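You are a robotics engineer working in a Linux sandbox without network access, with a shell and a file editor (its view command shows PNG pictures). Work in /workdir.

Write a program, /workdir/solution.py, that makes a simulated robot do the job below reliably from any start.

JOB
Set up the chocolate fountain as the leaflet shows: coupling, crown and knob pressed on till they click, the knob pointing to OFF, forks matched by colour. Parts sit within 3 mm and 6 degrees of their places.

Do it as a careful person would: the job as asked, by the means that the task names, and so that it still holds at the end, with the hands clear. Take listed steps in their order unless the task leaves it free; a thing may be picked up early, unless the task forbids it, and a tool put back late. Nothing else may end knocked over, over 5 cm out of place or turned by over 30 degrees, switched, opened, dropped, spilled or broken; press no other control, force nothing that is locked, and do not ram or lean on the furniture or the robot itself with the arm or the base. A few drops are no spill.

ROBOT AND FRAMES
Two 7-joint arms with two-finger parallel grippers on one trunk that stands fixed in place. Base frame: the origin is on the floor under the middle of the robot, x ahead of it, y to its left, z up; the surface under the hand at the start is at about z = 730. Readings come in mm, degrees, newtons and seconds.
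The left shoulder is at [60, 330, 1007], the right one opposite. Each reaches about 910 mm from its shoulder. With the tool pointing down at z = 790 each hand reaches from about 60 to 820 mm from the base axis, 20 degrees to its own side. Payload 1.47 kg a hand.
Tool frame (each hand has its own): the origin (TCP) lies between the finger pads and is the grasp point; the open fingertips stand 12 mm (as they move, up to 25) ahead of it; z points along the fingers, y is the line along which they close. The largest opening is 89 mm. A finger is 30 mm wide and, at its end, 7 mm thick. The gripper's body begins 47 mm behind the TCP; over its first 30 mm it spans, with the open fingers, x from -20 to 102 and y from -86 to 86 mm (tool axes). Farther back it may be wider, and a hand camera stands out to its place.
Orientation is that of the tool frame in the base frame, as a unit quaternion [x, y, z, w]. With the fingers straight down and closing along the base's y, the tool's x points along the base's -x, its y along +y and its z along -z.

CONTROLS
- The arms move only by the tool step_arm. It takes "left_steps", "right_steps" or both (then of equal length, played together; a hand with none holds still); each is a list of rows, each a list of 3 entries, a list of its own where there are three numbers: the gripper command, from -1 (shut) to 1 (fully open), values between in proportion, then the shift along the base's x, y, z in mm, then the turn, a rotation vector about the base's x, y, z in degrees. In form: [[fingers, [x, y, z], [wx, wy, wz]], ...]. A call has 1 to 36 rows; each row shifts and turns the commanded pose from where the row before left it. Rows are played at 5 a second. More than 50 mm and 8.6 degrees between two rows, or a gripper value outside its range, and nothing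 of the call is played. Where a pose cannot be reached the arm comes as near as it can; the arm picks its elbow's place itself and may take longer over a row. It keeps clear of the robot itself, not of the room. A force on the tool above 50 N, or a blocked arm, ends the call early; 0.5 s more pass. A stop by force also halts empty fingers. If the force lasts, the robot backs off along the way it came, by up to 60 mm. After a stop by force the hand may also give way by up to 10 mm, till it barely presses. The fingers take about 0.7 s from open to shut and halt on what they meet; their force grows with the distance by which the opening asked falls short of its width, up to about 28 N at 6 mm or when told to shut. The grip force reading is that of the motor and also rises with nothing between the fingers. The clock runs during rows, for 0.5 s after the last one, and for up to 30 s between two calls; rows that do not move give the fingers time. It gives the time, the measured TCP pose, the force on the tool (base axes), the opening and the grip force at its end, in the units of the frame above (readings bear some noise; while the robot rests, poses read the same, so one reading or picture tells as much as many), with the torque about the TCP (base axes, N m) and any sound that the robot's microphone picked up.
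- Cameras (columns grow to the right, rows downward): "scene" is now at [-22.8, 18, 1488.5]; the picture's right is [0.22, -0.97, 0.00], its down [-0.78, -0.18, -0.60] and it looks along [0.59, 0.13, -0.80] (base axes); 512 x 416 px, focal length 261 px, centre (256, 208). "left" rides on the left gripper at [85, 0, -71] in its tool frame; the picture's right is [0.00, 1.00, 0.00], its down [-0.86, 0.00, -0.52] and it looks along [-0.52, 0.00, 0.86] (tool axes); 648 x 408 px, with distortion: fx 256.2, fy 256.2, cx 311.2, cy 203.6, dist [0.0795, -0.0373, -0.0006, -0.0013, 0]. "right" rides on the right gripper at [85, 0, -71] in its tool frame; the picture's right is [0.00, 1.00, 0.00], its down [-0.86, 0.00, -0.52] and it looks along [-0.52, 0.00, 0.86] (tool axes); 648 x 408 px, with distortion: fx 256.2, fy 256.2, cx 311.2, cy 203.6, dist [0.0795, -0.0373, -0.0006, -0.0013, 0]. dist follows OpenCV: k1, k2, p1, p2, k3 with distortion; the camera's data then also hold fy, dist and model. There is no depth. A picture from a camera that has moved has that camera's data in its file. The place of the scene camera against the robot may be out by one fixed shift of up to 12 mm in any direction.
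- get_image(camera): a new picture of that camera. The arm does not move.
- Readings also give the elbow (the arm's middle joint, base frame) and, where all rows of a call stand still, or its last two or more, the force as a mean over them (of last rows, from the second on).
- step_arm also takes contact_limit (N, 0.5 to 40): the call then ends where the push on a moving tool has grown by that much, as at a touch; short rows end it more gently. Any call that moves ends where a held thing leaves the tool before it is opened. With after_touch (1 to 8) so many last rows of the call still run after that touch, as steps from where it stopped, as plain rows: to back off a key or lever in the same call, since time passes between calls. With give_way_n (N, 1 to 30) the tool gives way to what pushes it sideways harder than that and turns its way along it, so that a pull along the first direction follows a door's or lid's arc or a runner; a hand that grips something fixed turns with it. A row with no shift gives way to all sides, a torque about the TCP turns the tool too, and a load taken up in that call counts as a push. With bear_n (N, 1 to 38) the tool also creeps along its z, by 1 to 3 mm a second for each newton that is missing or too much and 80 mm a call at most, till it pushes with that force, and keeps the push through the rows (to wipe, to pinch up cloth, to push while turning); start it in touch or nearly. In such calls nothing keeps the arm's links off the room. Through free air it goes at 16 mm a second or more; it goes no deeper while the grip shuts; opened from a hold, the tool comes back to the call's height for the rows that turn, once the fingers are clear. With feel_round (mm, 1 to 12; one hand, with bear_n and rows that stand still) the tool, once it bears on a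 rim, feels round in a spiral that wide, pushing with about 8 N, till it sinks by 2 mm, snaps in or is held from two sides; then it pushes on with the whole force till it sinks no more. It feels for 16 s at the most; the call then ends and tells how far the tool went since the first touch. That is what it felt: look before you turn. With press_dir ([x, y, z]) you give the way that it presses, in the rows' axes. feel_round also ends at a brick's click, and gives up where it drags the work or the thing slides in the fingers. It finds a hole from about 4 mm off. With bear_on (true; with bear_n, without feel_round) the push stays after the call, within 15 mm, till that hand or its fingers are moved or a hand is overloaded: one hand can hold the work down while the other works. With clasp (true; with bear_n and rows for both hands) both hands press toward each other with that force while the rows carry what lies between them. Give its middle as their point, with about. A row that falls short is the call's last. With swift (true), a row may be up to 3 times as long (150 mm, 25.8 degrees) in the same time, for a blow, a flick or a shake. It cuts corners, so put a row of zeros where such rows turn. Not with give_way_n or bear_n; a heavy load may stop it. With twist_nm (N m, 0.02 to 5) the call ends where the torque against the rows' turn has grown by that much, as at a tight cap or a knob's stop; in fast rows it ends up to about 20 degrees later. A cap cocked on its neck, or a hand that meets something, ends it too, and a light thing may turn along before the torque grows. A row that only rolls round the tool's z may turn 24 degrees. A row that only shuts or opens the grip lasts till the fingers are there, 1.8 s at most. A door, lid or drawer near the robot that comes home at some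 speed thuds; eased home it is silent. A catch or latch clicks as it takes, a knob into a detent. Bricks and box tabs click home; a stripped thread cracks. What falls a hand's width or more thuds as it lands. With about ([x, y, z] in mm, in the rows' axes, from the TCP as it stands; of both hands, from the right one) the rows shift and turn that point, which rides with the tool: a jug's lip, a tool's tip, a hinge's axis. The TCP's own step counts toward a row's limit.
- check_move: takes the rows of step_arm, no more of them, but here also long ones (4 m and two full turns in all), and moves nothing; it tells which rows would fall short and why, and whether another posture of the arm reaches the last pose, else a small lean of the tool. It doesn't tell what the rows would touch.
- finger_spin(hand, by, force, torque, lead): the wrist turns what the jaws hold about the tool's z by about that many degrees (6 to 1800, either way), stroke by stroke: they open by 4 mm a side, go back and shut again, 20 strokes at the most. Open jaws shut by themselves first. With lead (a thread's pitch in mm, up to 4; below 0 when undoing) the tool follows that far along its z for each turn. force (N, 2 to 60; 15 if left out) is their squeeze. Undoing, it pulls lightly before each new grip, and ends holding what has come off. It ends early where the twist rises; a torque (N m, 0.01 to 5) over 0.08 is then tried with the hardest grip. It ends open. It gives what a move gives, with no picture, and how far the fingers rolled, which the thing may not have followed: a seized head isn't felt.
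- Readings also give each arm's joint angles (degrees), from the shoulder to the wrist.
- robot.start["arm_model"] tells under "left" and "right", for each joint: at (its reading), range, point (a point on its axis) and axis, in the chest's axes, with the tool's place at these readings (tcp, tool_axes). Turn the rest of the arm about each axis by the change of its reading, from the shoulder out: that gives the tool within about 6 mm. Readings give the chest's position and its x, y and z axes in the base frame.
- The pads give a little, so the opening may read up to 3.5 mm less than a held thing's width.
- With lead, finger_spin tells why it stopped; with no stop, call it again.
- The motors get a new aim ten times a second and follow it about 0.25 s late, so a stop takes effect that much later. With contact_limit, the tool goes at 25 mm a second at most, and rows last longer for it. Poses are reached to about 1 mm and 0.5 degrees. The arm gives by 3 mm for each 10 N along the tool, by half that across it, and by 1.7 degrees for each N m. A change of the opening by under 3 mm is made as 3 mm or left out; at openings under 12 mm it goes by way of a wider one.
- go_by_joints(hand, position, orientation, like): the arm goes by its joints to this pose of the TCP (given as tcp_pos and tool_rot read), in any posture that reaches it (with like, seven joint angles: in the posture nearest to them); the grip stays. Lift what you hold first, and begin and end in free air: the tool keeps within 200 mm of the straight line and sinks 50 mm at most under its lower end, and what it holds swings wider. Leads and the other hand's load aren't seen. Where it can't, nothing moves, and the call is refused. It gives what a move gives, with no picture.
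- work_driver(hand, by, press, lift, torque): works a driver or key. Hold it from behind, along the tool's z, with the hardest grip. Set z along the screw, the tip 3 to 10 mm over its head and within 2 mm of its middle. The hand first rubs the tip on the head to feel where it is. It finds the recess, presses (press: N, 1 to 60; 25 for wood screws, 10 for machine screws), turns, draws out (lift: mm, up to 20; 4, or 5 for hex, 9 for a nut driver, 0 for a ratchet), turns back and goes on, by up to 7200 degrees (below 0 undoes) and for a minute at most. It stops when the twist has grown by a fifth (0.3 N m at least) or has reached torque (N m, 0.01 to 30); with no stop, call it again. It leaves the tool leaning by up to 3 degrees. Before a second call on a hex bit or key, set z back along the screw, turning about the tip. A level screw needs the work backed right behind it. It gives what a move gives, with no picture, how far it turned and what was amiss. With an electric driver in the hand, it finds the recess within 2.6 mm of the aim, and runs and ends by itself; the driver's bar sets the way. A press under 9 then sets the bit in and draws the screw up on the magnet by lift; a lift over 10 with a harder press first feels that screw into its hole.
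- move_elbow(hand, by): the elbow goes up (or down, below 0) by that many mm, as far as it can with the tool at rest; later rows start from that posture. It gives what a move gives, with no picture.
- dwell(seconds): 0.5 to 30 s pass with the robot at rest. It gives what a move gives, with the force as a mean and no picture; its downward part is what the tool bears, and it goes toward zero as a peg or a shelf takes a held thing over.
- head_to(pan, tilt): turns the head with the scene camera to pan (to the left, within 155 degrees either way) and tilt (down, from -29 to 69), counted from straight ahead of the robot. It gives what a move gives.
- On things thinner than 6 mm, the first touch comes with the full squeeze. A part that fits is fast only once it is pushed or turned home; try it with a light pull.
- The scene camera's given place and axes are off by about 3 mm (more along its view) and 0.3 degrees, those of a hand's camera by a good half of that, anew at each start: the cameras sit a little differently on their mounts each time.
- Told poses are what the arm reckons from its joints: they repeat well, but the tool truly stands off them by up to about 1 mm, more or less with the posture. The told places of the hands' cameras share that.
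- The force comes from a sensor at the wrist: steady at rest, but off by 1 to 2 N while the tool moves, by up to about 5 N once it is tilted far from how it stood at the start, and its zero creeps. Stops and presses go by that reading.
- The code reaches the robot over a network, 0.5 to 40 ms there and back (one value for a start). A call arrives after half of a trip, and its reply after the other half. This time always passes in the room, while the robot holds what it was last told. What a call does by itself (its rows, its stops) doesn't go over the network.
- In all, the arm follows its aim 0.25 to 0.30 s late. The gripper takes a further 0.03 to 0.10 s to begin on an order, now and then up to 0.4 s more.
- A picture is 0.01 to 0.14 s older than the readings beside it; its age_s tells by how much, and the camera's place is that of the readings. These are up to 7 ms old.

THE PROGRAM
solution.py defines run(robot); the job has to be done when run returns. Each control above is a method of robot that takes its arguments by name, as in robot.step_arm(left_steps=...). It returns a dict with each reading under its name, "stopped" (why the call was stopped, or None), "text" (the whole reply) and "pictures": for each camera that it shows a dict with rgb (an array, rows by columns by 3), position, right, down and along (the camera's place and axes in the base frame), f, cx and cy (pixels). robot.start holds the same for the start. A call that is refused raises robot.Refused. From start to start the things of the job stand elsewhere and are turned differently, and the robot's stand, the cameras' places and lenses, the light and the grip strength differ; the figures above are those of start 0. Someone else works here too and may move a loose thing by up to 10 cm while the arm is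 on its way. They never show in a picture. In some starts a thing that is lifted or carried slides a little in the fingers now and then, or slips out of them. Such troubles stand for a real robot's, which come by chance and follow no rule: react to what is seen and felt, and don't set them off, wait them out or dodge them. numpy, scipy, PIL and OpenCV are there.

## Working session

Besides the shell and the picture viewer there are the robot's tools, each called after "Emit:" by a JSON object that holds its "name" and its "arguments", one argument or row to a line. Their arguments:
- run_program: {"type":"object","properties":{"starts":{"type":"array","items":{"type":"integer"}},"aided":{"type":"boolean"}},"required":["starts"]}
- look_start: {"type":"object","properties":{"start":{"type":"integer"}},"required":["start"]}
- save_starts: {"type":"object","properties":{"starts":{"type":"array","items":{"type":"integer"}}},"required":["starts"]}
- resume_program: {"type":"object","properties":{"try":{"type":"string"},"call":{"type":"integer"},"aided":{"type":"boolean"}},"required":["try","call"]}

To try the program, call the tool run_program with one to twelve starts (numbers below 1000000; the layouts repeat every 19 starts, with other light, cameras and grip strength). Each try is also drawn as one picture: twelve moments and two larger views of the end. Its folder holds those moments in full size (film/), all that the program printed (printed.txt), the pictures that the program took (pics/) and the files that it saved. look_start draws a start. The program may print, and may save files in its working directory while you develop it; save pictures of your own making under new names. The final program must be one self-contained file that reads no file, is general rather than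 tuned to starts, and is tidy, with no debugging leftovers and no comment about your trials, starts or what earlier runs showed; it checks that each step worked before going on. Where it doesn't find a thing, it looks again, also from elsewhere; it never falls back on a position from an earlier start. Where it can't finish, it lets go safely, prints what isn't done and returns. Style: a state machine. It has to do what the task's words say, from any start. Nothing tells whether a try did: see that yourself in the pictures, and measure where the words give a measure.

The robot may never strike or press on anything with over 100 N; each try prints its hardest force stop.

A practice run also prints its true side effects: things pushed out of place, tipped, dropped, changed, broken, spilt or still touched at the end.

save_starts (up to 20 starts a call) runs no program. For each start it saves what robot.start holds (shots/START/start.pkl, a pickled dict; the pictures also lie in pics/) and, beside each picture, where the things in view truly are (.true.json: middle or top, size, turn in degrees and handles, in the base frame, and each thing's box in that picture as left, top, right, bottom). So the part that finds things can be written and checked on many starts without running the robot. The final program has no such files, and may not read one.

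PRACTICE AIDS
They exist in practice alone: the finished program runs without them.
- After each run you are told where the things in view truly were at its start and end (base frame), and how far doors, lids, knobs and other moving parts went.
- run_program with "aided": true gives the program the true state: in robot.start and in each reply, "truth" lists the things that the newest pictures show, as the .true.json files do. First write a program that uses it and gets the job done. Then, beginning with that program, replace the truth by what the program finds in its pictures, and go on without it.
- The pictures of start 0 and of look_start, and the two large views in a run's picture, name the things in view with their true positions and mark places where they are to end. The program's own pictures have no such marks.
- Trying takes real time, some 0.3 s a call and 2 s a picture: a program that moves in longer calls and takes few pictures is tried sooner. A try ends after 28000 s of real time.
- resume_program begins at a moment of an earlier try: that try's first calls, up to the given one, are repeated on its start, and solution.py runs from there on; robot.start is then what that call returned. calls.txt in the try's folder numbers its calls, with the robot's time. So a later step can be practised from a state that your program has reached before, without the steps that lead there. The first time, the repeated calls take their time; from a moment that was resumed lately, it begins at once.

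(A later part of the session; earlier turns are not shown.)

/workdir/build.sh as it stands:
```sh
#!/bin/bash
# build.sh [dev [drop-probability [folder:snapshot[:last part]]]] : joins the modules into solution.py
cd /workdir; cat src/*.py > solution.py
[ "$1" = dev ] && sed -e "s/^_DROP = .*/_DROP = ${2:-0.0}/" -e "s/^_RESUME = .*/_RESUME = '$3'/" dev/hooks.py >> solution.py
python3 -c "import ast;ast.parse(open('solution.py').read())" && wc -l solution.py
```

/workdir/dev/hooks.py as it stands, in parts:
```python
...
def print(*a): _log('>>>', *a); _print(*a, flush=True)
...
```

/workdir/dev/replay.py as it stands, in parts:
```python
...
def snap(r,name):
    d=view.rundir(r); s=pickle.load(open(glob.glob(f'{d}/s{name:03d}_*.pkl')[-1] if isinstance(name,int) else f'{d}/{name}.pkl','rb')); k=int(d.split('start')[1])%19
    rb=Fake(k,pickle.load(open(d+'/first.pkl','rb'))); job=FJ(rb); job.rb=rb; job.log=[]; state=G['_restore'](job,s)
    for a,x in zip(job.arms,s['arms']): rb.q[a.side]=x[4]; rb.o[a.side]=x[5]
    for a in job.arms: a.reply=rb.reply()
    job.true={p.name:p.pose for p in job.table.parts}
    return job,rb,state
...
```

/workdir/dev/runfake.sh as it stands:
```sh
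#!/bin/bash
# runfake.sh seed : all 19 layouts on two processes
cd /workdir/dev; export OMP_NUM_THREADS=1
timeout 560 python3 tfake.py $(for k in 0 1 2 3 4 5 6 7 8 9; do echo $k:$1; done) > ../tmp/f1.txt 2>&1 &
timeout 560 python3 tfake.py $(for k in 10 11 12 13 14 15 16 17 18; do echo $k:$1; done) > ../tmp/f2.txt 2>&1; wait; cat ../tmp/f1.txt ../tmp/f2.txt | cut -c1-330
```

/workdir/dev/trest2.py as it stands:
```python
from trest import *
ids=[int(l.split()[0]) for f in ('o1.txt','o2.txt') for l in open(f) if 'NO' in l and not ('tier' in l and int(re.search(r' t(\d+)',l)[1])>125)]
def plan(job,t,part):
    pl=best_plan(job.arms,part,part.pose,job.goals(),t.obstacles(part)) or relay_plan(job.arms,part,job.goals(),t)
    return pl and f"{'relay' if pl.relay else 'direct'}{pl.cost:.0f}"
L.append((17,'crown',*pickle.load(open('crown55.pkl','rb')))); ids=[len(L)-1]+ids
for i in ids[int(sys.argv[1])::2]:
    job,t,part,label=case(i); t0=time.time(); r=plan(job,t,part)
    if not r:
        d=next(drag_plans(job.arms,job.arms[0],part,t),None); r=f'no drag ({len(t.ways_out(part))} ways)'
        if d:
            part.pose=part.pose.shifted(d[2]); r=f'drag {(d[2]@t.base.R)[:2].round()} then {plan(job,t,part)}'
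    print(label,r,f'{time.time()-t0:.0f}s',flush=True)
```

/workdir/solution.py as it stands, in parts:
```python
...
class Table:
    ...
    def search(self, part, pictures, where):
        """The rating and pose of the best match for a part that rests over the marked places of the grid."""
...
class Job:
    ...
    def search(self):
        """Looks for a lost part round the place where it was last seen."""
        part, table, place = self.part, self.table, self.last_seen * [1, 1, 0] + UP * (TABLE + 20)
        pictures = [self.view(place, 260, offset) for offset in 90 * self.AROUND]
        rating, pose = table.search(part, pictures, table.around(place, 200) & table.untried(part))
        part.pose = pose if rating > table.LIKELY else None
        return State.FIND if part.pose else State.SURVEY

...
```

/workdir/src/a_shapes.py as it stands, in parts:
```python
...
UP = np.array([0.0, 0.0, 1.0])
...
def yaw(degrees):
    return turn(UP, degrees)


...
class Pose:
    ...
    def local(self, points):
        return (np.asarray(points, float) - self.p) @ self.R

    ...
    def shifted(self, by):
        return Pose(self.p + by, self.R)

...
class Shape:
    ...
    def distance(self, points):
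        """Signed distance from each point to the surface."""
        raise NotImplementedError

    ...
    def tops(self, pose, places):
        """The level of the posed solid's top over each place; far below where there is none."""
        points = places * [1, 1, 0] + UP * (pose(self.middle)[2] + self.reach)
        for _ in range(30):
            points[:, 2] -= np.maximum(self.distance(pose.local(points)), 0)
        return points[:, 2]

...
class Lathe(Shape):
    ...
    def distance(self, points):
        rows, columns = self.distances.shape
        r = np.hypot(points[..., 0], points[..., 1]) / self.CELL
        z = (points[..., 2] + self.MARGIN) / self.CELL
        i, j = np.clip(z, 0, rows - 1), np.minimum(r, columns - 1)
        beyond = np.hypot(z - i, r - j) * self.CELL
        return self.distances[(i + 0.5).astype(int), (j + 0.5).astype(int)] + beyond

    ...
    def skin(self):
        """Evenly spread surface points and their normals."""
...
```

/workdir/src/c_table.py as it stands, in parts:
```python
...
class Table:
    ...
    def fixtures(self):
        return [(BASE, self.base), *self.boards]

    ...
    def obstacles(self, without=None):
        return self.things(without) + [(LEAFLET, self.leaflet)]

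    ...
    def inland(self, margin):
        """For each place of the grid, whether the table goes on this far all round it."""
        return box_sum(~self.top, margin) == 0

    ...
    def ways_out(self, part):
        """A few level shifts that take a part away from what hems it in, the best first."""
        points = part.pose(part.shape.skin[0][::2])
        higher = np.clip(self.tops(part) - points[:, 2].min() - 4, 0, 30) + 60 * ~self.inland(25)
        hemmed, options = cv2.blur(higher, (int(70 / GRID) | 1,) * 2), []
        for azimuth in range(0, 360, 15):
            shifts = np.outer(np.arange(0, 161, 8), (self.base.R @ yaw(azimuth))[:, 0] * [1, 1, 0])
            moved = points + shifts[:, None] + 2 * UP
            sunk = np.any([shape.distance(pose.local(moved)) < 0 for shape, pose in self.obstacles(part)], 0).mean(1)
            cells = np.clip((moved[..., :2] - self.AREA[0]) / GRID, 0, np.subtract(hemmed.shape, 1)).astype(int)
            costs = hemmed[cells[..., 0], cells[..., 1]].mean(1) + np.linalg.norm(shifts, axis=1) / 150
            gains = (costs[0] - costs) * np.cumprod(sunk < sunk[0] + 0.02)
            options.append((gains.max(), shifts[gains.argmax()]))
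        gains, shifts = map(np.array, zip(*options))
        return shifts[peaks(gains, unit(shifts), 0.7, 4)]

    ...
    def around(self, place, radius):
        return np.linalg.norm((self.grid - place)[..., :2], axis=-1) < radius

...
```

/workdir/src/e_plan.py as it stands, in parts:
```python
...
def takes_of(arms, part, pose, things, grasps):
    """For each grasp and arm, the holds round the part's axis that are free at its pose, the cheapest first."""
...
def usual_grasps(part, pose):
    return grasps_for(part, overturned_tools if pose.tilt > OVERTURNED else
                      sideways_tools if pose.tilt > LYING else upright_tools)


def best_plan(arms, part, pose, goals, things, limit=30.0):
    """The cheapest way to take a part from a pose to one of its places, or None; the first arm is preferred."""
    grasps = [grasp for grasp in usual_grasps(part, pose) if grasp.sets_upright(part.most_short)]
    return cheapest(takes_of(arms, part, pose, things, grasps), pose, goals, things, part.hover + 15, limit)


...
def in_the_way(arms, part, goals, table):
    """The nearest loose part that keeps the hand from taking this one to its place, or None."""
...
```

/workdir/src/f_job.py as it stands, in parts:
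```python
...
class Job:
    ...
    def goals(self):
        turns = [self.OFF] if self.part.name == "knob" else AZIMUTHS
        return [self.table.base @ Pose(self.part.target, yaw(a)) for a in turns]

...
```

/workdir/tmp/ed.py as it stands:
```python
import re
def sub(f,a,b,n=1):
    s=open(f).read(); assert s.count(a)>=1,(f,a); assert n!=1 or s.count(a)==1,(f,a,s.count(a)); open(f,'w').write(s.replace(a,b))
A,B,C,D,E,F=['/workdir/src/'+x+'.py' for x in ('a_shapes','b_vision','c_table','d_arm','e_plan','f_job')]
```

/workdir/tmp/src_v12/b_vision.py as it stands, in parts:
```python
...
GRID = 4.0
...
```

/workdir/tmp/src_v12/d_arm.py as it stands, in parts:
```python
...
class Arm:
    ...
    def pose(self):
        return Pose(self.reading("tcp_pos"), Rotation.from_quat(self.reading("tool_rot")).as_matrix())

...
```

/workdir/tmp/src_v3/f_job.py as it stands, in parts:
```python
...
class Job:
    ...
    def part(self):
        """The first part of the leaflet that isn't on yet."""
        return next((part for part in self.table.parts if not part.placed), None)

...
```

View /workdir/runs/034_start246/film.png

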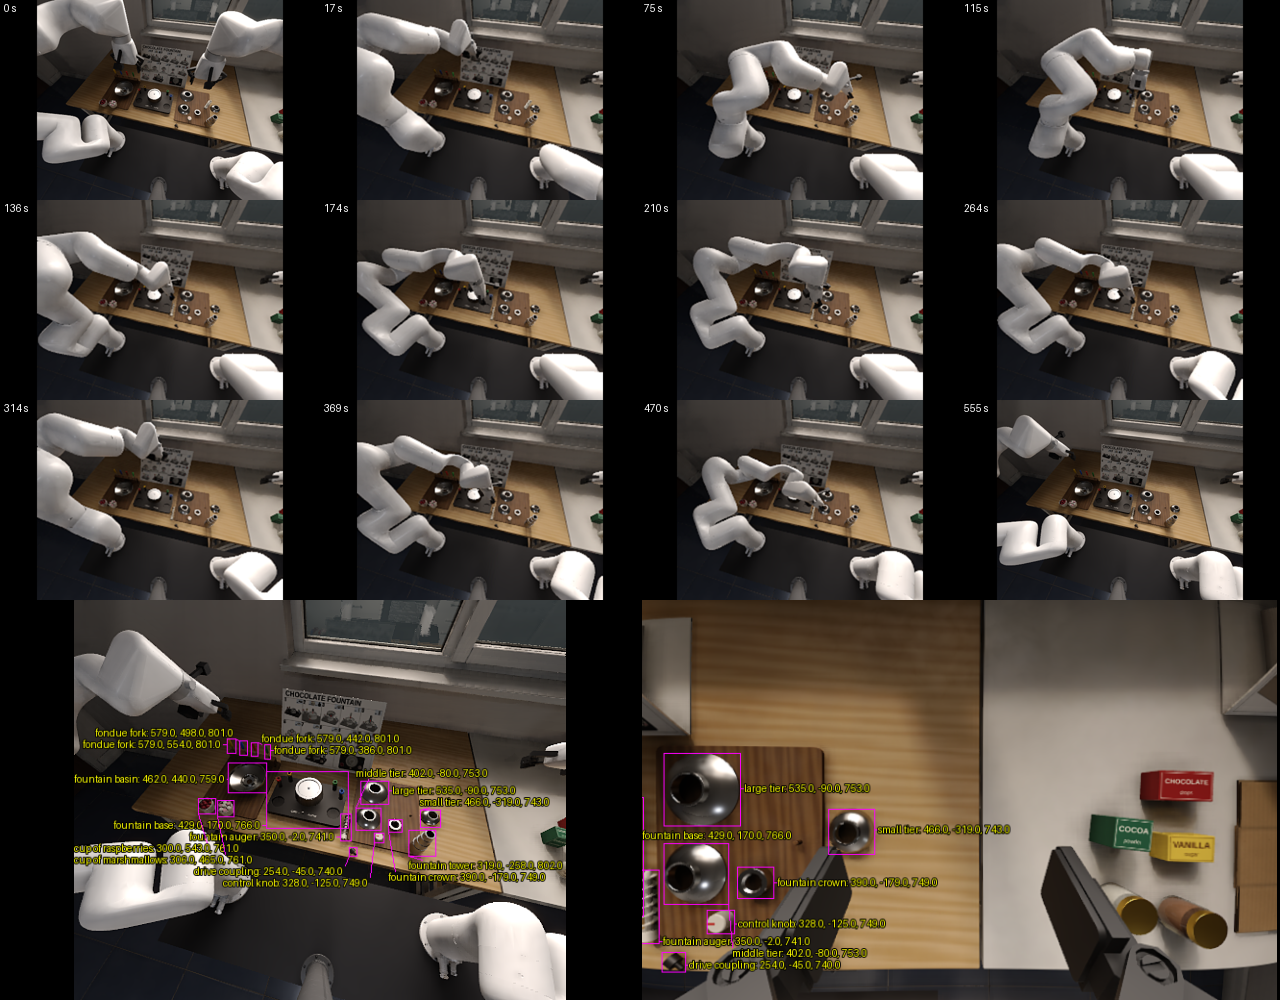

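```bash
cd /workdir/dev; cat trest.py | head -40; ls ../runs/034_start246 | grep drag | head -3; sed -n 1,30p replay.py; grep -n "TIER_BOARD =\|FORK_BOARD =\|^BASE =\|BOARD_HEIGHT =" -A3 ../src/a_shapes.py
```

```text
from mkrest import *
L=pickle.load(open('rest0.pkl','rb'))+pickle.load(open('rest1.pkl','rb'))
def case(i):
    k,name,p,R=L[i]; t,part=stage(k,name); part.pose=Pose(p,R); job=FJ(Fake(k)); job.table=t; job.begin(part); l=t.base.local(part.middle)
    return job,t,part,f"{i} {name} t{part.pose.tilt:.0f}{'B' if np.hypot(*l[:2])<80 else 'p' if -115<l[0]<70 and abs(l[1])<150 else ''} {l.round().astype(int)}"
if __name__=='__main__':
  for i in eval(sys.argv[1]):
    job,t,part,label=case(i); t0=time.time(); th=t.obstacles(part)
    pl=best_plan(job.arms,part,part.pose,job.goals(),th); r='direct'
    if not pl:
        n=sum(bool(x[2]) for x in takes_of(job.arms,part,part.pose,th,usual_grasps(part,part.pose)))
        pl=n and relay_plan(job.arms,part,job.goals(),t); r='relay' if pl else 'NOREST' if n else 'NOTAKE'
    print(label,r,f'{pl.cost:.0f}' if pl else '',f'{time.time()-t0:.0f}s',flush=True)
s065_drag.pkl
s088_drag.pkl
s097_drag.pkl
# puts the kinematic stand-in into a state of a real run
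from tfake import *
import view
_h=open('/workdir/dev/hooks.py').read(); exec(_h[_h.index('def _snapshot'):_h.index('def _wrap')],G)
def at_call(r,call,n):
    "state from picture n, joints from moves.txt up to the call"
    d=view.rundir(r); k=int(d.split('start')[1])%19; rb=Fake(k); job=FJ(rb); job.rb=rb; pic=view.get(r,n); job.table=pic.table; job.log=[]; job.table.top[:]=layout(k).top
    for l in open(d+'/moves.txt'):
        m=re.match(r'\s*#(\d+) \d+s \w+ ([lr]).* j(\[[^]]*\])',l)
        if m and int(m[1])<=call: h='left' if m[2]=='l' else 'right'; rb.q[h]=np.array(eval(m[3]),float); job.arm=job.arms[h=='right']
    for a in job.arms: a.reply=rb.reply()
    job.begin(pic.part); job.held,job.goal=pic.held,pic.goal; job.true={p.name:p.pose for p in job.table.parts}
    return job,rb
def snap(r,name):
    d=view.rundir(r); s=pickle.load(open(glob.glob(f'{d}/s{name:03d}_*.pkl')[-1] if isinstance(name,int) else f'{d}/{name}.pkl','rb')); k=int(d.split('start')[1])%19
    rb=Fake(k,pickle.load(open(d+'/first.pkl','rb'))); job=FJ(rb); job.rb=rb; job.log=[]; state=G['_restore'](job,s)
    for a,x in zip(job.arms,s['arms']): rb.q[a.side]=x[4]; rb.o[a.side]=x[5]
    for a in job.arms: a.reply=rb.reply()
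    job.true={p.name:p.pose for p in job.table.parts}
    return job,rb,state
def explain():
    T=Arm.travel
    def travel(a,goal,things,extra,then,loaded):
        route=a.route(a.pose,goal,things,extra); way,least=a.from_home([goal,*then],things,extra)
        print(' travel',a.side,a.pose.p,'>',goal.p,f'az{heading(goal.R[:,0]):.0f} tilt{180-goal.tilt:.0f} q',a.posture.round(),why(a.chain,a.posture,[*route,*then],things),'| home',f'{least:.1f}')
        if not np.isfinite(least):
            for q in a.home_postures[::12]: print('     ',q.round(),why(a.chain,q,way,things))
        return T(a,goal,things,extra,then,loaded)
    Arm.travel=travel
26:BOARD_HEIGHT = 10.0
27-LYING, OVERTURNED = 60.0, 150.0  # the tilts from which a part lies on its side or on its top
28-
29-
--
329:BASE = Group((Block((-115, -150, 0), (70, 150, 20)), (0, 0, 0)),
330-             (Lathe((0, 20), (52, 20), (52, 66), (41, 66), (38.5, 63.5), (38.5, 60), (3.7, 60), (3.7, 72), (0, 72)),
331-              (0, 0, 0)),
332-             (Lathe((0, 20), (3, 20), (3, 31), (0, 31)), (*STEM, 0)),
--
336:TIER_BOARD = Group((Block((-155, -130, 0), (155, 130, BOARD_HEIGHT)), (0, 0, 0)))
337:FORK_BOARD = Group((Block((-155, -125, 0), (155, 125, BOARD_HEIGHT)), (0, 0, 0)),
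338-                   (Block((-15, -112, 0), (15, 112, 40)), (RACK, 0, BOARD_HEIGHT)))
339-LEAFLET = Block((0, -225, 0), (100, 225, 335))
340-
```

```bash
cd /workdir/dev; cat > tdrag.py <<'E'
from replay import *
for n in ('s065_drag','s088_drag'):
    job,rb,state=snap('034_246',n); t=job.table; part=job.part
    print(n,part.middle,t.base.p,t.boards[1][1].p, part.pose.axis)
    print(' ways',t.ways_out(part))
    print(' in the way', in_the_way(job.arms,part,job.goals(),t))
    print(' fixtures only', best_plan(job.arms,part,part.pose,job.goals(),t.fixtures()))
    for dx in (-60,-40,-20,0,60,100,140,180,220,260):
        P=part.pose.shifted(np.array([dx,0,0])); th=t.obstacles(part)
        print('  ',dx,sum(bool(x[2]) for x in takes_of(job.arms,part,P,th,usual_grasps(part,P))), bool(best_plan(job.arms,part,P,job.goals(),th)), t.inland(25)[t.around(P(part.shape.middle),GRID)].any())
E
OMP_NUM_THREADS=1 timeout 300 python3 tdrag.py
```

```text
s065_drag [378.67   5.9  741.57] [453.14 169.92 730.77] [ 451.84 -144.19  730.33] [ 1.   -0.01 -0.01]
 ways [[-30.96  -8.11  -0.  ]
 [ -2.11  -7.72  -0.  ]
 [  3.96  -6.95   0.  ]
 [ 30.86  -8.45   0.  ]]
 in the way None
 fixtures only None
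   -60 0 False True
   -40 0 False True
   -20 0 False True
   0 0 False True
   60 0 False True
   100 0 False True
   140 8 False True
   180 18 False True
   220 4 False False
   260 0 False False
s088_drag [350.08  -2.02 741.56] [453.14 169.92 730.77] [ 451.84 -144.19  730.33] [ 1.   -0.   -0.01]
 ways []
 in the way None
 fixtures only None
   -60 2 False True
   -40 2 False True
   -20 0 False True
   0 0 False True
   60 0 False True
   100 0 False True
   140 2 False True
   180 14 False True
   220 20 False True
   260 2 False False
```

```bash
cd /workdir/tmp; cp -r ../src src_v13a; python3 - <<'E'
from ed import *
sub(C,'''        points = part.pose(part.shape.skin[0][::2])
        higher = np.clip(self.tops(part) - points[:, 2].min() - 4, 0, 30) + 60 * ~self.inland(25)
        hemmed, options = cv2.blur(higher, (int(70 / GRID) | 1,) * 2), []
        for azimuth in range(0, 360, 15):
            shifts = np.outer(np.arange(0, 161, 8), (self.base.R @ yaw(azimuth))[:, 0] * [1, 1, 0])
            moved = points + shifts[:, None] + 2 * UP
            sunk = np.any([shape.distance(pose.local(moved)) < 0 for shape, pose in self.obstacles(part)], 0).mean(1)
            cells = np.clip((moved[..., :2] - self.AREA[0]) / GRID, 0, np.subtract(hemmed.shape, 1)).astype(int)
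            costs = hemmed[cells[..., 0], cells[..., 1]].mean(1) + np.linalg.norm(shifts, axis=1) / 150
            gains = (costs[0] - costs) * np.cumprod(sunk < sunk[0] + 0.02)
''','''        points, inland, options = part.pose(part.shape.skin[0][::2]), self.inland(15), []
        hemmed = cv2.blur(np.clip(self.tops(part) - points[:, 2].min() - 4, 0, 30), (int(70 / GRID) | 1,) * 2)
        for azimuth in range(0, 360, 15):
            shifts = np.outer(np.arange(0, 201, 8), (self.base.R @ yaw(azimuth))[:, 0] * [1, 1, 0])
            moved = points + shifts[:, None] + 2 * UP
            i, j = np.clip((moved[..., :2] - self.AREA[0]) / GRID, 0, np.subtract(inland.shape, 1)).astype(int).T
            sunk = np.any([shape.distance(pose.local(moved)) < 0 for shape, pose in self.obstacles(part)], axis=0)
            barred = (sunk.T | ~inland[i, j]).mean(0)
            costs = hemmed[i, j].mean(0) + np.linalg.norm(shifts, axis=1) / 150
            gains = (costs[0] - costs) * np.cumprod(barred < barred[0] + 0.02)
''')
E
cd ../dev; export OMP_NUM_THREADS=1; cat core.py | head -20; timeout 300 python3 tdrag.py | grep -A4 "ways"; (timeout 280 python3 trest2.py 0 > ../tmp/r0.txt 2>&1 & timeout 280 python3 trest2.py 1 > ../tmp/r1.txt 2>&1; wait); cat ../tmp/r0.txt ../tmp/r1.txt
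```

```text
# loads the source modules into one namespace, plus dev helpers
import os,pickle,sys,glob,json,time
_d=os.path.dirname(os.path.abspath(__file__))
for _f in sorted(glob.glob(_d+'/../src/*.py')): exec(compile(open(_f).read(),_f,'exec'))
sys.path.insert(0,_d+'/../tmp'); from mont import mont
np.set_printoptions(suppress=True,precision=2,linewidth=170)
def load(f,cal=None):
    p=pickle.load(open(f,'rb')); h=p['cam']; r=p['read']
    pic=Picture(p,Pose(r[h+'_tcp_pos'],Rotation.from_quat(r[h+'_tool_rot']).as_matrix()),r[h+'_opening'],cal or Calibration())
    pic.truth=p.get('truth'); pic.name=f; pic.hand=h; pic.read=r
    return pic
def survey_dir(s): return f'{_d}/../runs/00{6 if s<12 else 7}_start{s}'
def overlay(pic,items,box=None,sc=3,others=(),label=None,gamma=.7):
    uvs=[pic.outline(s,p,others)[1] for s,p in items]; uv=np.vstack(uvs) if uvs else np.zeros((0,2))
    if box is None:
        c=pic.project(items[0][1](items[0][0].middle)); r=items[0][0].reach*256/np.linalg.norm(pic.eye-items[0][1].p)*1.25+6
        box=(c[0]-r,c[1]-r,c[0]+r,c[1]+r); sc=sc*100/r/2
    x0,y0,x1,y1=box
    M=np.array([[sc,0,-x0*sc],[0,sc,-y0*sc]],float)
    im=cv2.warpAffine(pic.rgb[:,:,::-1],M,(int(round((x1-x0)*sc)),int(round((y1-y0)*sc))),flags=cv2.INTER_CUBIC)
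 ways [[-72.     0.4   -0.  ]
 [176.    -0.98   0.  ]
 [ -2.11  -7.72  -0.  ]
 [  3.96  -6.95   0.  ]]
 in the way None
--
 ways [[-38.58  10.57  -0.  ]]
 in the way None
 fixtures only None
   -60 2 False True
   -40 2 False True
433 crown t140 [ -27 -163   22] relay13 5s
15 middle tier t118p [-82 -36  57] drag [-34. -34.] then None 1s
19 green fork t81B [61 24 94] no drag (2 ways) 2s
36 small tier t98p [ 11 -90  56] drag [-69. -40.] then direct6 2s
47 crown t121 [ -16 -157   24] drag [-200.    0.] then direct10 6s
59 green fork t89 [ 129 -129    6] drag [16. 28.] then None 2s
68 crown t133B [-30 -51 108] relay17 3s
86 small tier t112B [-37 -56  57] no drag (4 ways) 1s
95 middle tier t88p [ -10 -106   68] drag [-34. -34.] then direct9 1s
99 green fork t89 [ 46 158   5] drag [-6.  6.] then None 2s
108 crown t60B [10 72 75] no drag (4 ways) 2s
124 large tier t62p [ 62 -62  62] no drag (3 ways) 0s
128 crown t0p [-31 -74  29] no drag (4 ways) 7s
147 crown t103B [ -3 -74  87] no drag (4 ways) 2s
218 crown t140B [-16 -71 101] relay14 25s
220 knob t180 [ -96 -248   19] no drag (0 ways) 2s
223 tower t99 [ 219 -240   25] drag [ 39. -10.] then None 2s
237 green fork t105B [ 5 66 87] no drag (1 ways) 5s
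241 tower t79p [  50 -139   46] drag [77. 21.] then relay17 5s
267 green fork t53p [ 56 124  38] drag [36. 62.] then direct2 4s
275 crown t143 [ -52 -156   25] relay15 4s
281 tower t99 [ 173 -160   25] drag [ 0. 40.] then None 3s
296 crown t119B [65 41 82] no drag (4 ways) 2s
307 green fork t90 [ 98 -32   6] drag [ 17. -62.] then direct9 3s
319 coupling t0B [-68 -10  34] drag [-24. -42.] then direct3 3s
325 crown t125B [-30 -63  74] no drag (4 ways) 2s
328 knob t91 [-131   38   14] drag [-31.   8.] then direct9 2s
355 crown t89B [-29 -65  69] no drag (4 ways) 1s
366 crown t131B [-72   8  99] relay16 4s
376 crown t147B [  7 -60 109] relay17 16s
9 green fork t90 [87 15  6] no drag (4 ways) 2s
17 crown t0p [  8 -99  29] drag [-55. -32.] then direct2 3s
28 crown t180p [-74 -49  29] drag [-42. -24.] then relay23 9s
39 green fork t132B [ 26 -70  91] no drag (4 ways) 2s
49 green fork t89 [109 -79   5] drag [23.  6.] then None 2s
62 auger t97 [  64 -162   16] drag [46. 12.] then relay18 4s
79 green fork t37 [101 -37  49] no drag (4 ways) 3s
93 tower t99 [  97 -123   25] drag [ 8. 14.] then None 3s
98 crown t91 [  25 -170   22] drag [-184.    0.] then direct7 2s
107 crown t116B [ 11 -75  79] no drag (1 ways) 2s
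117 crown t94B [-56 -21  55] no drag (4 ways) 1s
127 crown t65B [-20 -69  76] no drag (4 ways) 2s
145 middle tier t100 [  -4 -152   45] drag [-176.    0.] then direct7 2s
205 middle tier t108B [ 36 -42 108] no drag (2 ways) 1s
219 green fork t103B [ 53 -34  85] no drag (0 ways) 7s
222 auger t90 [ -20 -163   11] drag [-168.    0.] then direct5 2s
227 crown t101B [ 50 -33  59] no drag (3 ways) 2s
240 auger t90p [ 13 -86  31] drag [ 25. -93.] then direct5 3s
247 green fork t89 [215 123   5] no drag (0 ways) 1s
269 coupling t92B [-58 -40  30] drag [-23. -23.] then direct10 2s
277 green fork t106p [62 86 21] no drag (1 ways) 2s
295 crown t0p [-39 -75  29] drag [-28. -48.] then direct2 4s
299 coupling t92 [-132  -29   10] drag [-24.   0.] then direct10 2s
317 green fork t90 [100 -55   6] drag [ -0. -64.] then None 2s
320 auger t90 [  30 -165   11] drag [72.  0.] then None 3s
326 crown t146B [-66  13 104] relay20 3s
337 green fork t165p [ 23 -79  79] drag [ -0. -96.] then relay21 48s
356 crown t57B [ 43 -57  78] no drag (4 ways) 2s
367 green fork t89 [  84 -106    5] drag [31.  8.] then relay21 6s
377 green fork t110B [73 10 92] no drag (2 ways) 2s
```

```bash
cd /workdir; ./build.sh; awk 'length>120{print FILENAME": "FNR": "length}' solution.py; python3 -m pyflakes solution.py 2>&1 | head; python3 - <<'E'
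import ast,re,collections
s=open('solution.py').read(); t=ast.parse(s)
names=set()
for n in ast.walk(t):
    if isinstance(n,(ast.FunctionDef,ast.ClassDef)): names.add(n.name)
    if isinstance(n,ast.Name) and isinstance(n.ctx,ast.Store): names.add(n.id)
    if isinstance(n,ast.Attribute) and isinstance(n.ctx,ast.Store): names.add(n.attr)
    if isinstance(n,ast.alias): names.add((n.asname or n.name).split('.')[0])
print([n for n in names if len(re.findall(r'\b'+n+r'\b',s))<2])
print([l for l in s.split('\n') if re.search(r'start \d|trial|earlier|debug|TODO|open\(',l) and 'free_to_open' not in l])
E
dev/runfake.sh 0
```

```text
2360 solution.py
python3.13: No module named pyflakes
['__call__', 'check', 'dial', 'carry', '__matmul__']
[]
0 0 689s sw19 short0 gap18@large tier real19 cou:r9 OK
1 0 637s sw10 short0 gap13@coupling real28 cou:l10 OK
2 0 653s sw16 short2 gap13@coupling real20 cou:l9 OK
3 0 666s sw15 short1 gap18@large tier real21 cou:l10 OK
4 0 738s sw17 short0 gap11@coupling real32 cou:l25* cou:r12 OK
5 0 669s sw16 short1 gap18@large tier real19 cou:r10 OK
6 0 666s sw17 short0 gap13@coupling real19 cou:l9 OK
7 0 649s sw11 short1 gap18@large tier real21 cou:l15 OK
8 0 704s sw18 short0 gap14@raspberries real35 cou:r10 <blue fork: the left arm can't take it all the way> OK
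9 0 707s sw15 short0 gap18@large tier real31 cou:l9 yel:l0PARK OK
10 0 690s sw18 short1 gap12@coupling real19 cou:l13 OK
11 0 704s sw21 short0 gap18@large tier real18 cou:r10 OK
12 0 633s sw8 short0 gap17@tower real21 cou:l12 OK
13 0 685s sw17 short1 gap18@large tier real21 cou:r10 OK
14 0 683s sw14 short2 gap14@tower real24 cou:r9 tow:r13* OK
15 0 689s sw20 short0 gap13@coupling real24 cou:l9 OK
16 0 771s sw23 short0 gap11@coupling real24 cou:l26* cou:r12 OK
17 0 751s sw22 short3 gap11@coupling real27 cou:r21* cou:r16 OK
18 0 717s sw16 short3 gap17@middle tier real32 cou:r14 OK
```

```bash
cd /workdir; ./build.sh; cp solution.py tmp/final_v13.py; cp -r src tmp/src_v13; md5sum solution.py; grep -c "_log\|_MODE" solution.py
```

```text
2360 solution.py
a3b5d2766b533753f06c9960a0f54667  solution.py
0
```

Emit:
{"name": "run_program", "arguments": {
  "starts": [49,51,53,56,57,59]
}}

```text
start 49: the program ran to its end; ended at 811 s after 467 calls; force stops 0; side effects: none; picture: runs/035_start49/film.png
truly, at the start (base frame, mm): fountain base middle [561.0, 125.0, 766.0], turned -93.0 degrees; fountain basin middle [612.0, 390.0, 759.0], turned -90.0 degrees; fountain auger middle [600.0, -290.0, 796.0], turned -90.0 degrees; fountain tower middle [785.0, -328.0, 793.0], turned 6.0 degrees; large tier middle [685.0, -140.0, 753.0], turned -90.0 degrees; middle tier middle [552.0, -130.0, 753.0], turned -90.0 degrees; small tier middle [471.0, -284.0, 753.0], turned -25.0 degrees; cup of raspberries middle [715.0, 582.0, 751.0], turned 38.0 degrees; cup of marshmallows middle [543.0, 585.0, 751.0], turned -8.0 degrees; fondue fork middle [729.0, 392.0, 801.0], turned -90.0 degrees; fondue fork middle [729.0, 504.0, 801.0], turned -90.0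 degrees; fondue fork middle [729.0, 336.0, 801.0], turned -90.0 degrees; fondue fork middle [729.0, 448.0, 801.0], turned -90.0 degrees; drive coupling middle [408.0, -90.0, 740.0], turned 148.0 degrees; fountain crown middle [588.0, -215.0, 749.0], turned -90.0 degrees; control knob middle [434.0, -177.0, 744.0], turned -123.0 degrees
truly, at the end (base frame, mm): fountain base middle [561.0, 125.0, 766.0], turned -93.0 degrees; fountain basin middle [584.0, 125.0, 809.0], turned -92.0 degrees; fountain auger middle [583.0, 125.0, 860.0], turned -92.0 degrees; fountain tower middle [584.0, 125.0, 857.0], turned 3.0 degrees; large tier middle [584.0, 126.0, 840.0], turned -93.0 degrees; middle tier middle [583.0, 125.0, 868.0], turned -97.0 degrees; small tier middle [583.0, 125.0, 896.0], turned -28.0 degrees; cup of raspberries middle [527.0, 240.0, 760.0], turned 35.0 degrees; cup of marshmallows middle [517.0, 14.0, 760.0], turned -27.0 degrees; fondue fork middle [602.0, 254.0, 811.0], turned -85.0 degrees; fondue fork middle [639.0, 219.0, 810.0], turned -108.0 degrees; fondue fork middle [627.0, 26.0, 811.0], turned -93.0 degrees; fondue fork middle [591.0, -6.0, 810.0], turned -89.0 degrees; fountain crown middle [584.0, 125.0, 921.0], turned -92.0 degrees; control knob middle [490.0, 129.0, 759.0], turned -94.0 degrees; basin board middle [600.0, 420.0, 755.0], turned -90.0 degrees
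middle tier: stopped in row 4 (right hand): the held thing left the tool; the commanded pose is now the measured one
The fountain is set up.

start 51: the program ran to its end; ended at 820 s after 454 calls; force stops 0; side effects: none; picture: runs/035_start51/film.png
truly, at the start (base frame, mm): fountain base middle [571.0, 73.0, 766.0], turned -93.0 degrees; fountain basin middle [612.0, 340.0, 759.0], turned -90.0 degrees; fountain auger middle [600.0, -340.0, 796.0], turned -90.0 degrees; fountain tower middle [652.0, -436.0, 793.0], turned -119.0 degrees; large tier middle [685.0, -190.0, 753.0], turned -90.0 degrees; middle tier middle [552.0, -180.0, 753.0], turned -90.0 degrees; small tier middle [517.0, -425.0, 743.0], turned 145.0 degrees; cup of raspberries middle [646.0, 487.0, 761.0], turned 43.0 degrees; cup of marshmallows middle [415.0, 434.0, 751.0], turned -47.0 degrees; fondue fork middle [729.0, 342.0, 801.0], turned -90.0 degrees; fondue fork middle [729.0, 454.0, 801.0], turned -90.0 degrees; fondue fork middle [729.0, 286.0, 801.0], turned -90.0 degrees; fondue fork middle [729.0, 398.0, 801.0], turned -90.0 degrees; drive coupling middle [459.0, -168.0, 750.0], turned -91.0 degrees; fountain crown middle [512.0, -309.0, 749.0], turned 0.0 degrees; control knob middle [429.0, -212.0, 739.0], turned -68.0 degrees
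truly, at the end (base frame, mm): fountain base middle [571.0, 73.0, 766.0], turned -93.0 degrees; fountain basin middle [594.0, 72.0, 809.0], turned -93.0 degrees; fountain auger middle [593.0, 72.0, 860.0], turned -93.0 degrees; fountain tower middle [594.0, 73.0, 857.0], turned -108.0 degrees; large tier middle [593.0, 73.0, 840.0], turned -94.0 degrees; middle tier middle [594.0, 72.0, 868.0], turned -94.0 degrees; small tier middle [595.0, 73.0, 896.0], turned 142.0 degrees; cup of raspberries middle [538.0, 188.0, 760.0], turned 40.0 degrees; cup of marshmallows middle [526.0, -39.0, 760.0], turned 10.0 degrees; fondue fork middle [611.0, 200.0, 810.0], turned -93.0 degrees; fondue fork middle [649.0, 164.0, 810.0], turned -93.0 degrees; fondue fork middle [640.0, -26.0, 810.0], turned -93.0 degrees; fondue fork middle [596.0, -59.0, 811.0], turned -93.0 degrees; fountain crown middle [594.0, 73.0, 921.0], turned -3.0 degrees; control knob middle [500.0, 77.0, 759.0], turned -94.0 degrees; basin board middle [600.0, 370.0, 755.0], turned -90.0 degrees
The fountain is set up.

start 53: the program ran to its end; ended at 859 s after 465 calls; force stops 0; side effects: none; picture: runs/035_start53/film.png
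truly, at the start (base frame, mm): fountain base middle [499.0, 65.0, 766.0], turned -90.0 degrees; fountain basin middle [511.0, 314.0, 759.0], turned 174.0 degrees; fountain auger middle [504.0, -340.0, 796.0], turned -89.0 degrees; fountain tower middle [580.0, -343.0, 802.0], turned 159.0 degrees; large tier middle [586.0, -188.0, 753.0], turned -89.0 degrees; middle tier middle [453.0, -181.0, 753.0], turned -89.0 degrees; small tier middle [337.0, -337.0, 751.0], turned -24.0 degrees; cup of raspberries middle [489.0, 521.0, 751.0], turned -170.0 degrees; cup of marshmallows middle [330.0, 302.0, 758.0], turned -53.0 degrees; fondue fork middle [629.0, 342.0, 801.0], turned -90.0 degrees; fondue fork middle [629.0, 454.0, 801.0], turned -90.0 degrees; fondue fork middle [629.0, 286.0, 801.0], turned -90.0 degrees; fondue fork middle [629.0, 398.0, 801.0], turned -90.0 degrees; drive coupling middle [365.0, -176.0, 750.0], turned -76.0 degrees; fountain crown middle [439.0, -330.0, 749.0], turned 24.0 degrees; control knob middle [380.0, -227.0, 749.0], turned -89.0 degrees
truly, at the end (base frame, mm): fountain base middle [499.0, 65.0, 766.0], turned -90.0 degrees; fountain basin middle [522.0, 65.0, 809.0], turned 174.0 degrees; fountain auger middle [522.0, 66.0, 860.0], turned -89.0 degrees; fountain tower middle [523.0, 65.0, 857.0], turned 160.0 degrees; large tier middle [523.0, 66.0, 840.0], turned -88.0 degrees; middle tier middle [522.0, 65.0, 868.0], turned -89.0 degrees; small tier middle [522.0, 65.0, 896.0], turned 7.0 degrees; cup of raspberries middle [460.0, 180.0, 760.0], turned 115.0 degrees; cup of marshmallows middle [460.0, -48.0, 760.0], turned -97.0 degrees; fondue fork middle [535.0, 195.0, 810.0], turned -89.0 degrees; fondue fork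 middle [572.0, 163.0, 811.0], turned -105.0 degrees; fondue fork middle [570.0, -31.0, 811.0], turned -90.0 degrees; fondue fork middle [535.0, -66.0, 810.0], turned -90.0 degrees; fountain crown middle [523.0, 65.0, 921.0], turned 25.0 degrees; control knob middle [429.0, 65.0, 759.0], turned -89.0 degrees; basin board middle [500.0, 370.0, 755.0], turned -90.0 degrees
The fountain is set up.

start 56: the program ran to its end; ended at 829 s after 458 calls; force stops 0; side effects: none; picture: runs/035_start56/film.png
truly, at the start (base frame, mm): fountain base middle [429.0, 170.0, 766.0], turned -90.0 degrees; fountain basin middle [462.0, 440.0, 759.0], turned -90.0 degrees; fountain auger middle [450.0, -240.0, 796.0], turned -90.0 degrees; fountain tower middle [319.0, -258.0, 802.0], turned 0.0 degrees; large tier middle [535.0, -90.0, 753.0], turned -90.0 degrees; middle tier middle [402.0, -80.0, 753.0], turned -90.0 degrees; small tier middle [466.0, -319.0, 743.0], turned -67.0 degrees; cup of raspberries middle [300.0, 543.0, 761.0], turned -180.0 degrees; cup of marshmallows middle [306.0, 465.0, 761.0], turned 28.0 degrees; fondue fork middle [579.0, 442.0, 801.0], turned -90.0 degrees; fondue fork middle [579.0, 554.0, 801.0], turned -90.0 degrees; fondue fork middle [579.0, 386.0, 801.0], turned -90.0 degrees; fondue fork middle [579.0, 498.0, 801.0], turned -90.0 degrees; drive coupling middle [254.0, -45.0, 740.0], turned 136.0 degrees; fountain crown middle [390.0, -179.0, 749.0], turned 146.0 degrees; control knob middle [328.0, -125.0, 749.0], turned -90.0 degrees
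truly, at the end (base frame, mm): fountain base middle [429.0, 170.0, 766.0], turned -90.0 degrees; fountain basin middle [453.0, 170.0, 809.0], turned -94.0 degrees; fountain auger middle [453.0, 169.0, 860.0], turned -90.0 degrees; fountain tower middle [453.0, 169.0, 857.0], turned 22.0 degrees; large tier middle [453.0, 169.0, 840.0], turned -83.0 degrees; middle tier middle [452.0, 169.0, 868.0], turned -90.0 degrees; small tier middle [452.0, 169.0, 896.0], turned -67.0 degrees; cup of raspberries middle [391.0, 283.0, 760.0], turned 135.0 degrees; cup of marshmallows middle [390.0, 57.0, 760.0], turned -63.0 degrees; fondue fork middle [464.0, 299.0, 811.0], turned -76.0 degrees; fondue fork middle [505.0, 265.0, 810.0], turned -105.0 degrees; fondue fork middle [504.0, 73.0, 810.0], turned -91.0 degrees; fondue fork middle [465.0, 38.0, 810.0], turned -91.0 degrees; fountain crown middle [453.0, 169.0, 921.0], turned 145.0 degrees; control knob middle [359.0, 170.0, 759.0], turned -92.0 degrees; basin board middle [450.0, 470.0, 755.0], turned -90.0 degrees
The fountain is set up.

start 57: the program ran to its end; ended at 1282 s after 702 calls; force stops 0; side effects: none; picture: runs/035_start57/film.png
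truly, at the start (base frame, mm): fountain base middle [556.0, 160.0, 766.0], turned -95.0 degrees; fountain basin middle [562.0, 440.0, 759.0], turned -90.0 degrees; fountain auger middle [550.0, -240.0, 796.0], turned -90.0 degrees; fountain tower middle [671.0, -303.0, 793.0], turned -28.0 degrees; large tier middle [635.0, -90.0, 753.0], turned -90.0 degrees; middle tier middle [502.0, -80.0, 753.0], turned -90.0 degrees; small tier middle [399.0, -293.0, 749.0], turned -69.0 degrees; cup of raspberries middle [425.0, 610.0, 758.0], turned -101.0 degrees; cup of marshmallows middle [373.0, 352.0, 756.0], turned -120.0 degrees; fondue fork middle [679.0, 442.0, 801.0], turned -90.0 degrees; fondue fork middle [679.0, 554.0, 801.0], turned -90.0 degrees; fondue fork middle [679.0, 386.0, 801.0], turned -90.0 degrees; fondue fork middle [679.0, 498.0, 801.0], turned -90.0 degrees; drive coupling middle [357.0, -70.0, 740.0], turned 91.0 degrees; fountain crown middle [518.0, -183.0, 749.0], turned -161.0 degrees; control knob middle [439.0, -167.0, 749.0], turned 81.0 degrees
truly, at the end (base frame, mm): fountain base middle [556.0, 160.0, 766.0], turned -95.0 degrees; fountain basin middle [579.0, 158.0, 809.0], turned -95.0 degrees; fountain tower middle [579.0, 159.0, 857.0], turned -18.0 degrees; large tier middle [579.0, 159.0, 840.0], turned -96.0 degrees; middle tier middle [579.0, 159.0, 868.0], turned -95.0 degrees; small tier middle [377.0, -295.0, 743.0], turned 24.0 degrees; cup of raspberries middle [425.0, 610.0, 758.0], turned -101.0 degrees; cup of marshmallows middle [373.0, 352.0, 756.0], turned -120.0 degrees; fountain crown middle [518.0, -183.0, 749.0], turned -161.0 degrees; control knob middle [486.0, 166.0, 759.0], turned -95.0 degrees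; basin board middle [550.0, 470.0, 755.0], turned -90.0 degrees; jar of coconut middle [455.0, -750.0, 763.0], turned -96.0 degrees; box of cocoa middle [570.0, -745.0, 761.0], turned -96.0 degrees
knob: stopped in row 12 (left hand): the held thing left the tool; the commanded pose is now the measured one
auger: stopped in row 6 (left hand): the held thing left the tool; the commanded pose is now the measured one
small tier: stopped in row 8 (left hand): the held thing left the tool; the commanded pose is now the measured one
small tier: no grasp leads to its place
small tier: no grasp leads to its place
small tier: no grasp leads to its place
small tier: no grasp leads to its place
small tier: no grasp leads to its place
small tier: no grasp leads to its place
small tier: no grasp leads to its place
small tier: no grasp leads to its place
small tier: no grasp leads to its place
small tier: no grasp leads to its place
small tier: no grasp leads to its place
small tier: no grasp leads to its place
small tier: no grasp leads to its place
Not done: small tier, crown, raspberries, marshmallows, green fork, blue fork, yellow fork, red fork

start 59: the program ran to its end; ended at 825 s after 459 calls; force stops 0; side effects: none; picture: runs/035_start59/film.png
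truly, at the start (base frame, mm): fountain base middle [620.0, 120.0, 766.0], turned -86.0 degrees; fountain basin middle [612.0, 390.0, 759.0], turned -90.0 degrees; fountain auger middle [591.0, -288.0, 796.0], turned -89.0 degrees; fountain tower middle [793.0, -305.0, 793.0], turned 36.0 degrees; large tier middle [675.0, -137.0, 753.0], turned -89.0 degrees; middle tier middle [542.0, -129.0, 753.0], turned -89.0 degrees; small tier middle [428.0, -327.0, 749.0], turned -160.0 degrees; cup of raspberries middle [551.0, 582.0, 751.0], turned 27.0 degrees; cup of marshmallows middle [431.0, 313.0, 758.0], turned -163.0 degrees; fondue fork middle [729.0, 392.0, 801.0], turned -90.0 degrees; fondue fork middle [729.0, 504.0, 801.0], turned -90.0 degrees; fondue fork middle [729.0, 336.0, 801.0], turned -90.0 degrees; fondue fork middle [729.0, 448.0, 801.0], turned -90.0 degrees; drive coupling middle [442.0, 24.0, 740.0], turned -78.0 degrees; fountain crown middle [578.0, -213.0, 749.0], turned -89.0 degrees; control knob middle [419.0, -178.0, 739.0], turned 104.0 degrees
truly, at the end (base frame, mm): fountain base middle [620.0, 120.0, 766.0], turned -86.0 degrees; fountain basin middle [643.0, 122.0, 809.0], turned -86.0 degrees; fountain auger middle [642.0, 122.0, 860.0], turned -86.0 degrees; fountain tower middle [643.0, 123.0, 857.0], turned 40.0 degrees; large tier middle [643.0, 123.0, 840.0], turned -86.0 degrees; middle tier middle [643.0, 123.0, 868.0], turned -86.0 degrees; small tier middle [643.0, 122.0, 896.0], turned 174.0 degrees; cup of raspberries middle [572.0, 230.0, 760.0], turned 15.0 degrees; cup of marshmallows middle [589.0, 3.0, 760.0], turned -159.0 degrees; fondue fork middle [648.0, 252.0, 810.0], turned -85.0 degrees; fondue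 fork middle [687.0, 219.0, 810.0], turned -101.0 degrees; fondue fork middle [697.0, 29.0, 811.0], turned -86.0 degrees; fondue fork middle [665.0, -7.0, 811.0], turned -86.0 degrees; fountain crown middle [643.0, 123.0, 921.0], turned -86.0 degrees; control knob middle [550.0, 115.0, 759.0], turned -86.0 degrees; basin board middle [600.0, 420.0, 755.0], turned -90.0 degrees
The fountain is set up.
```

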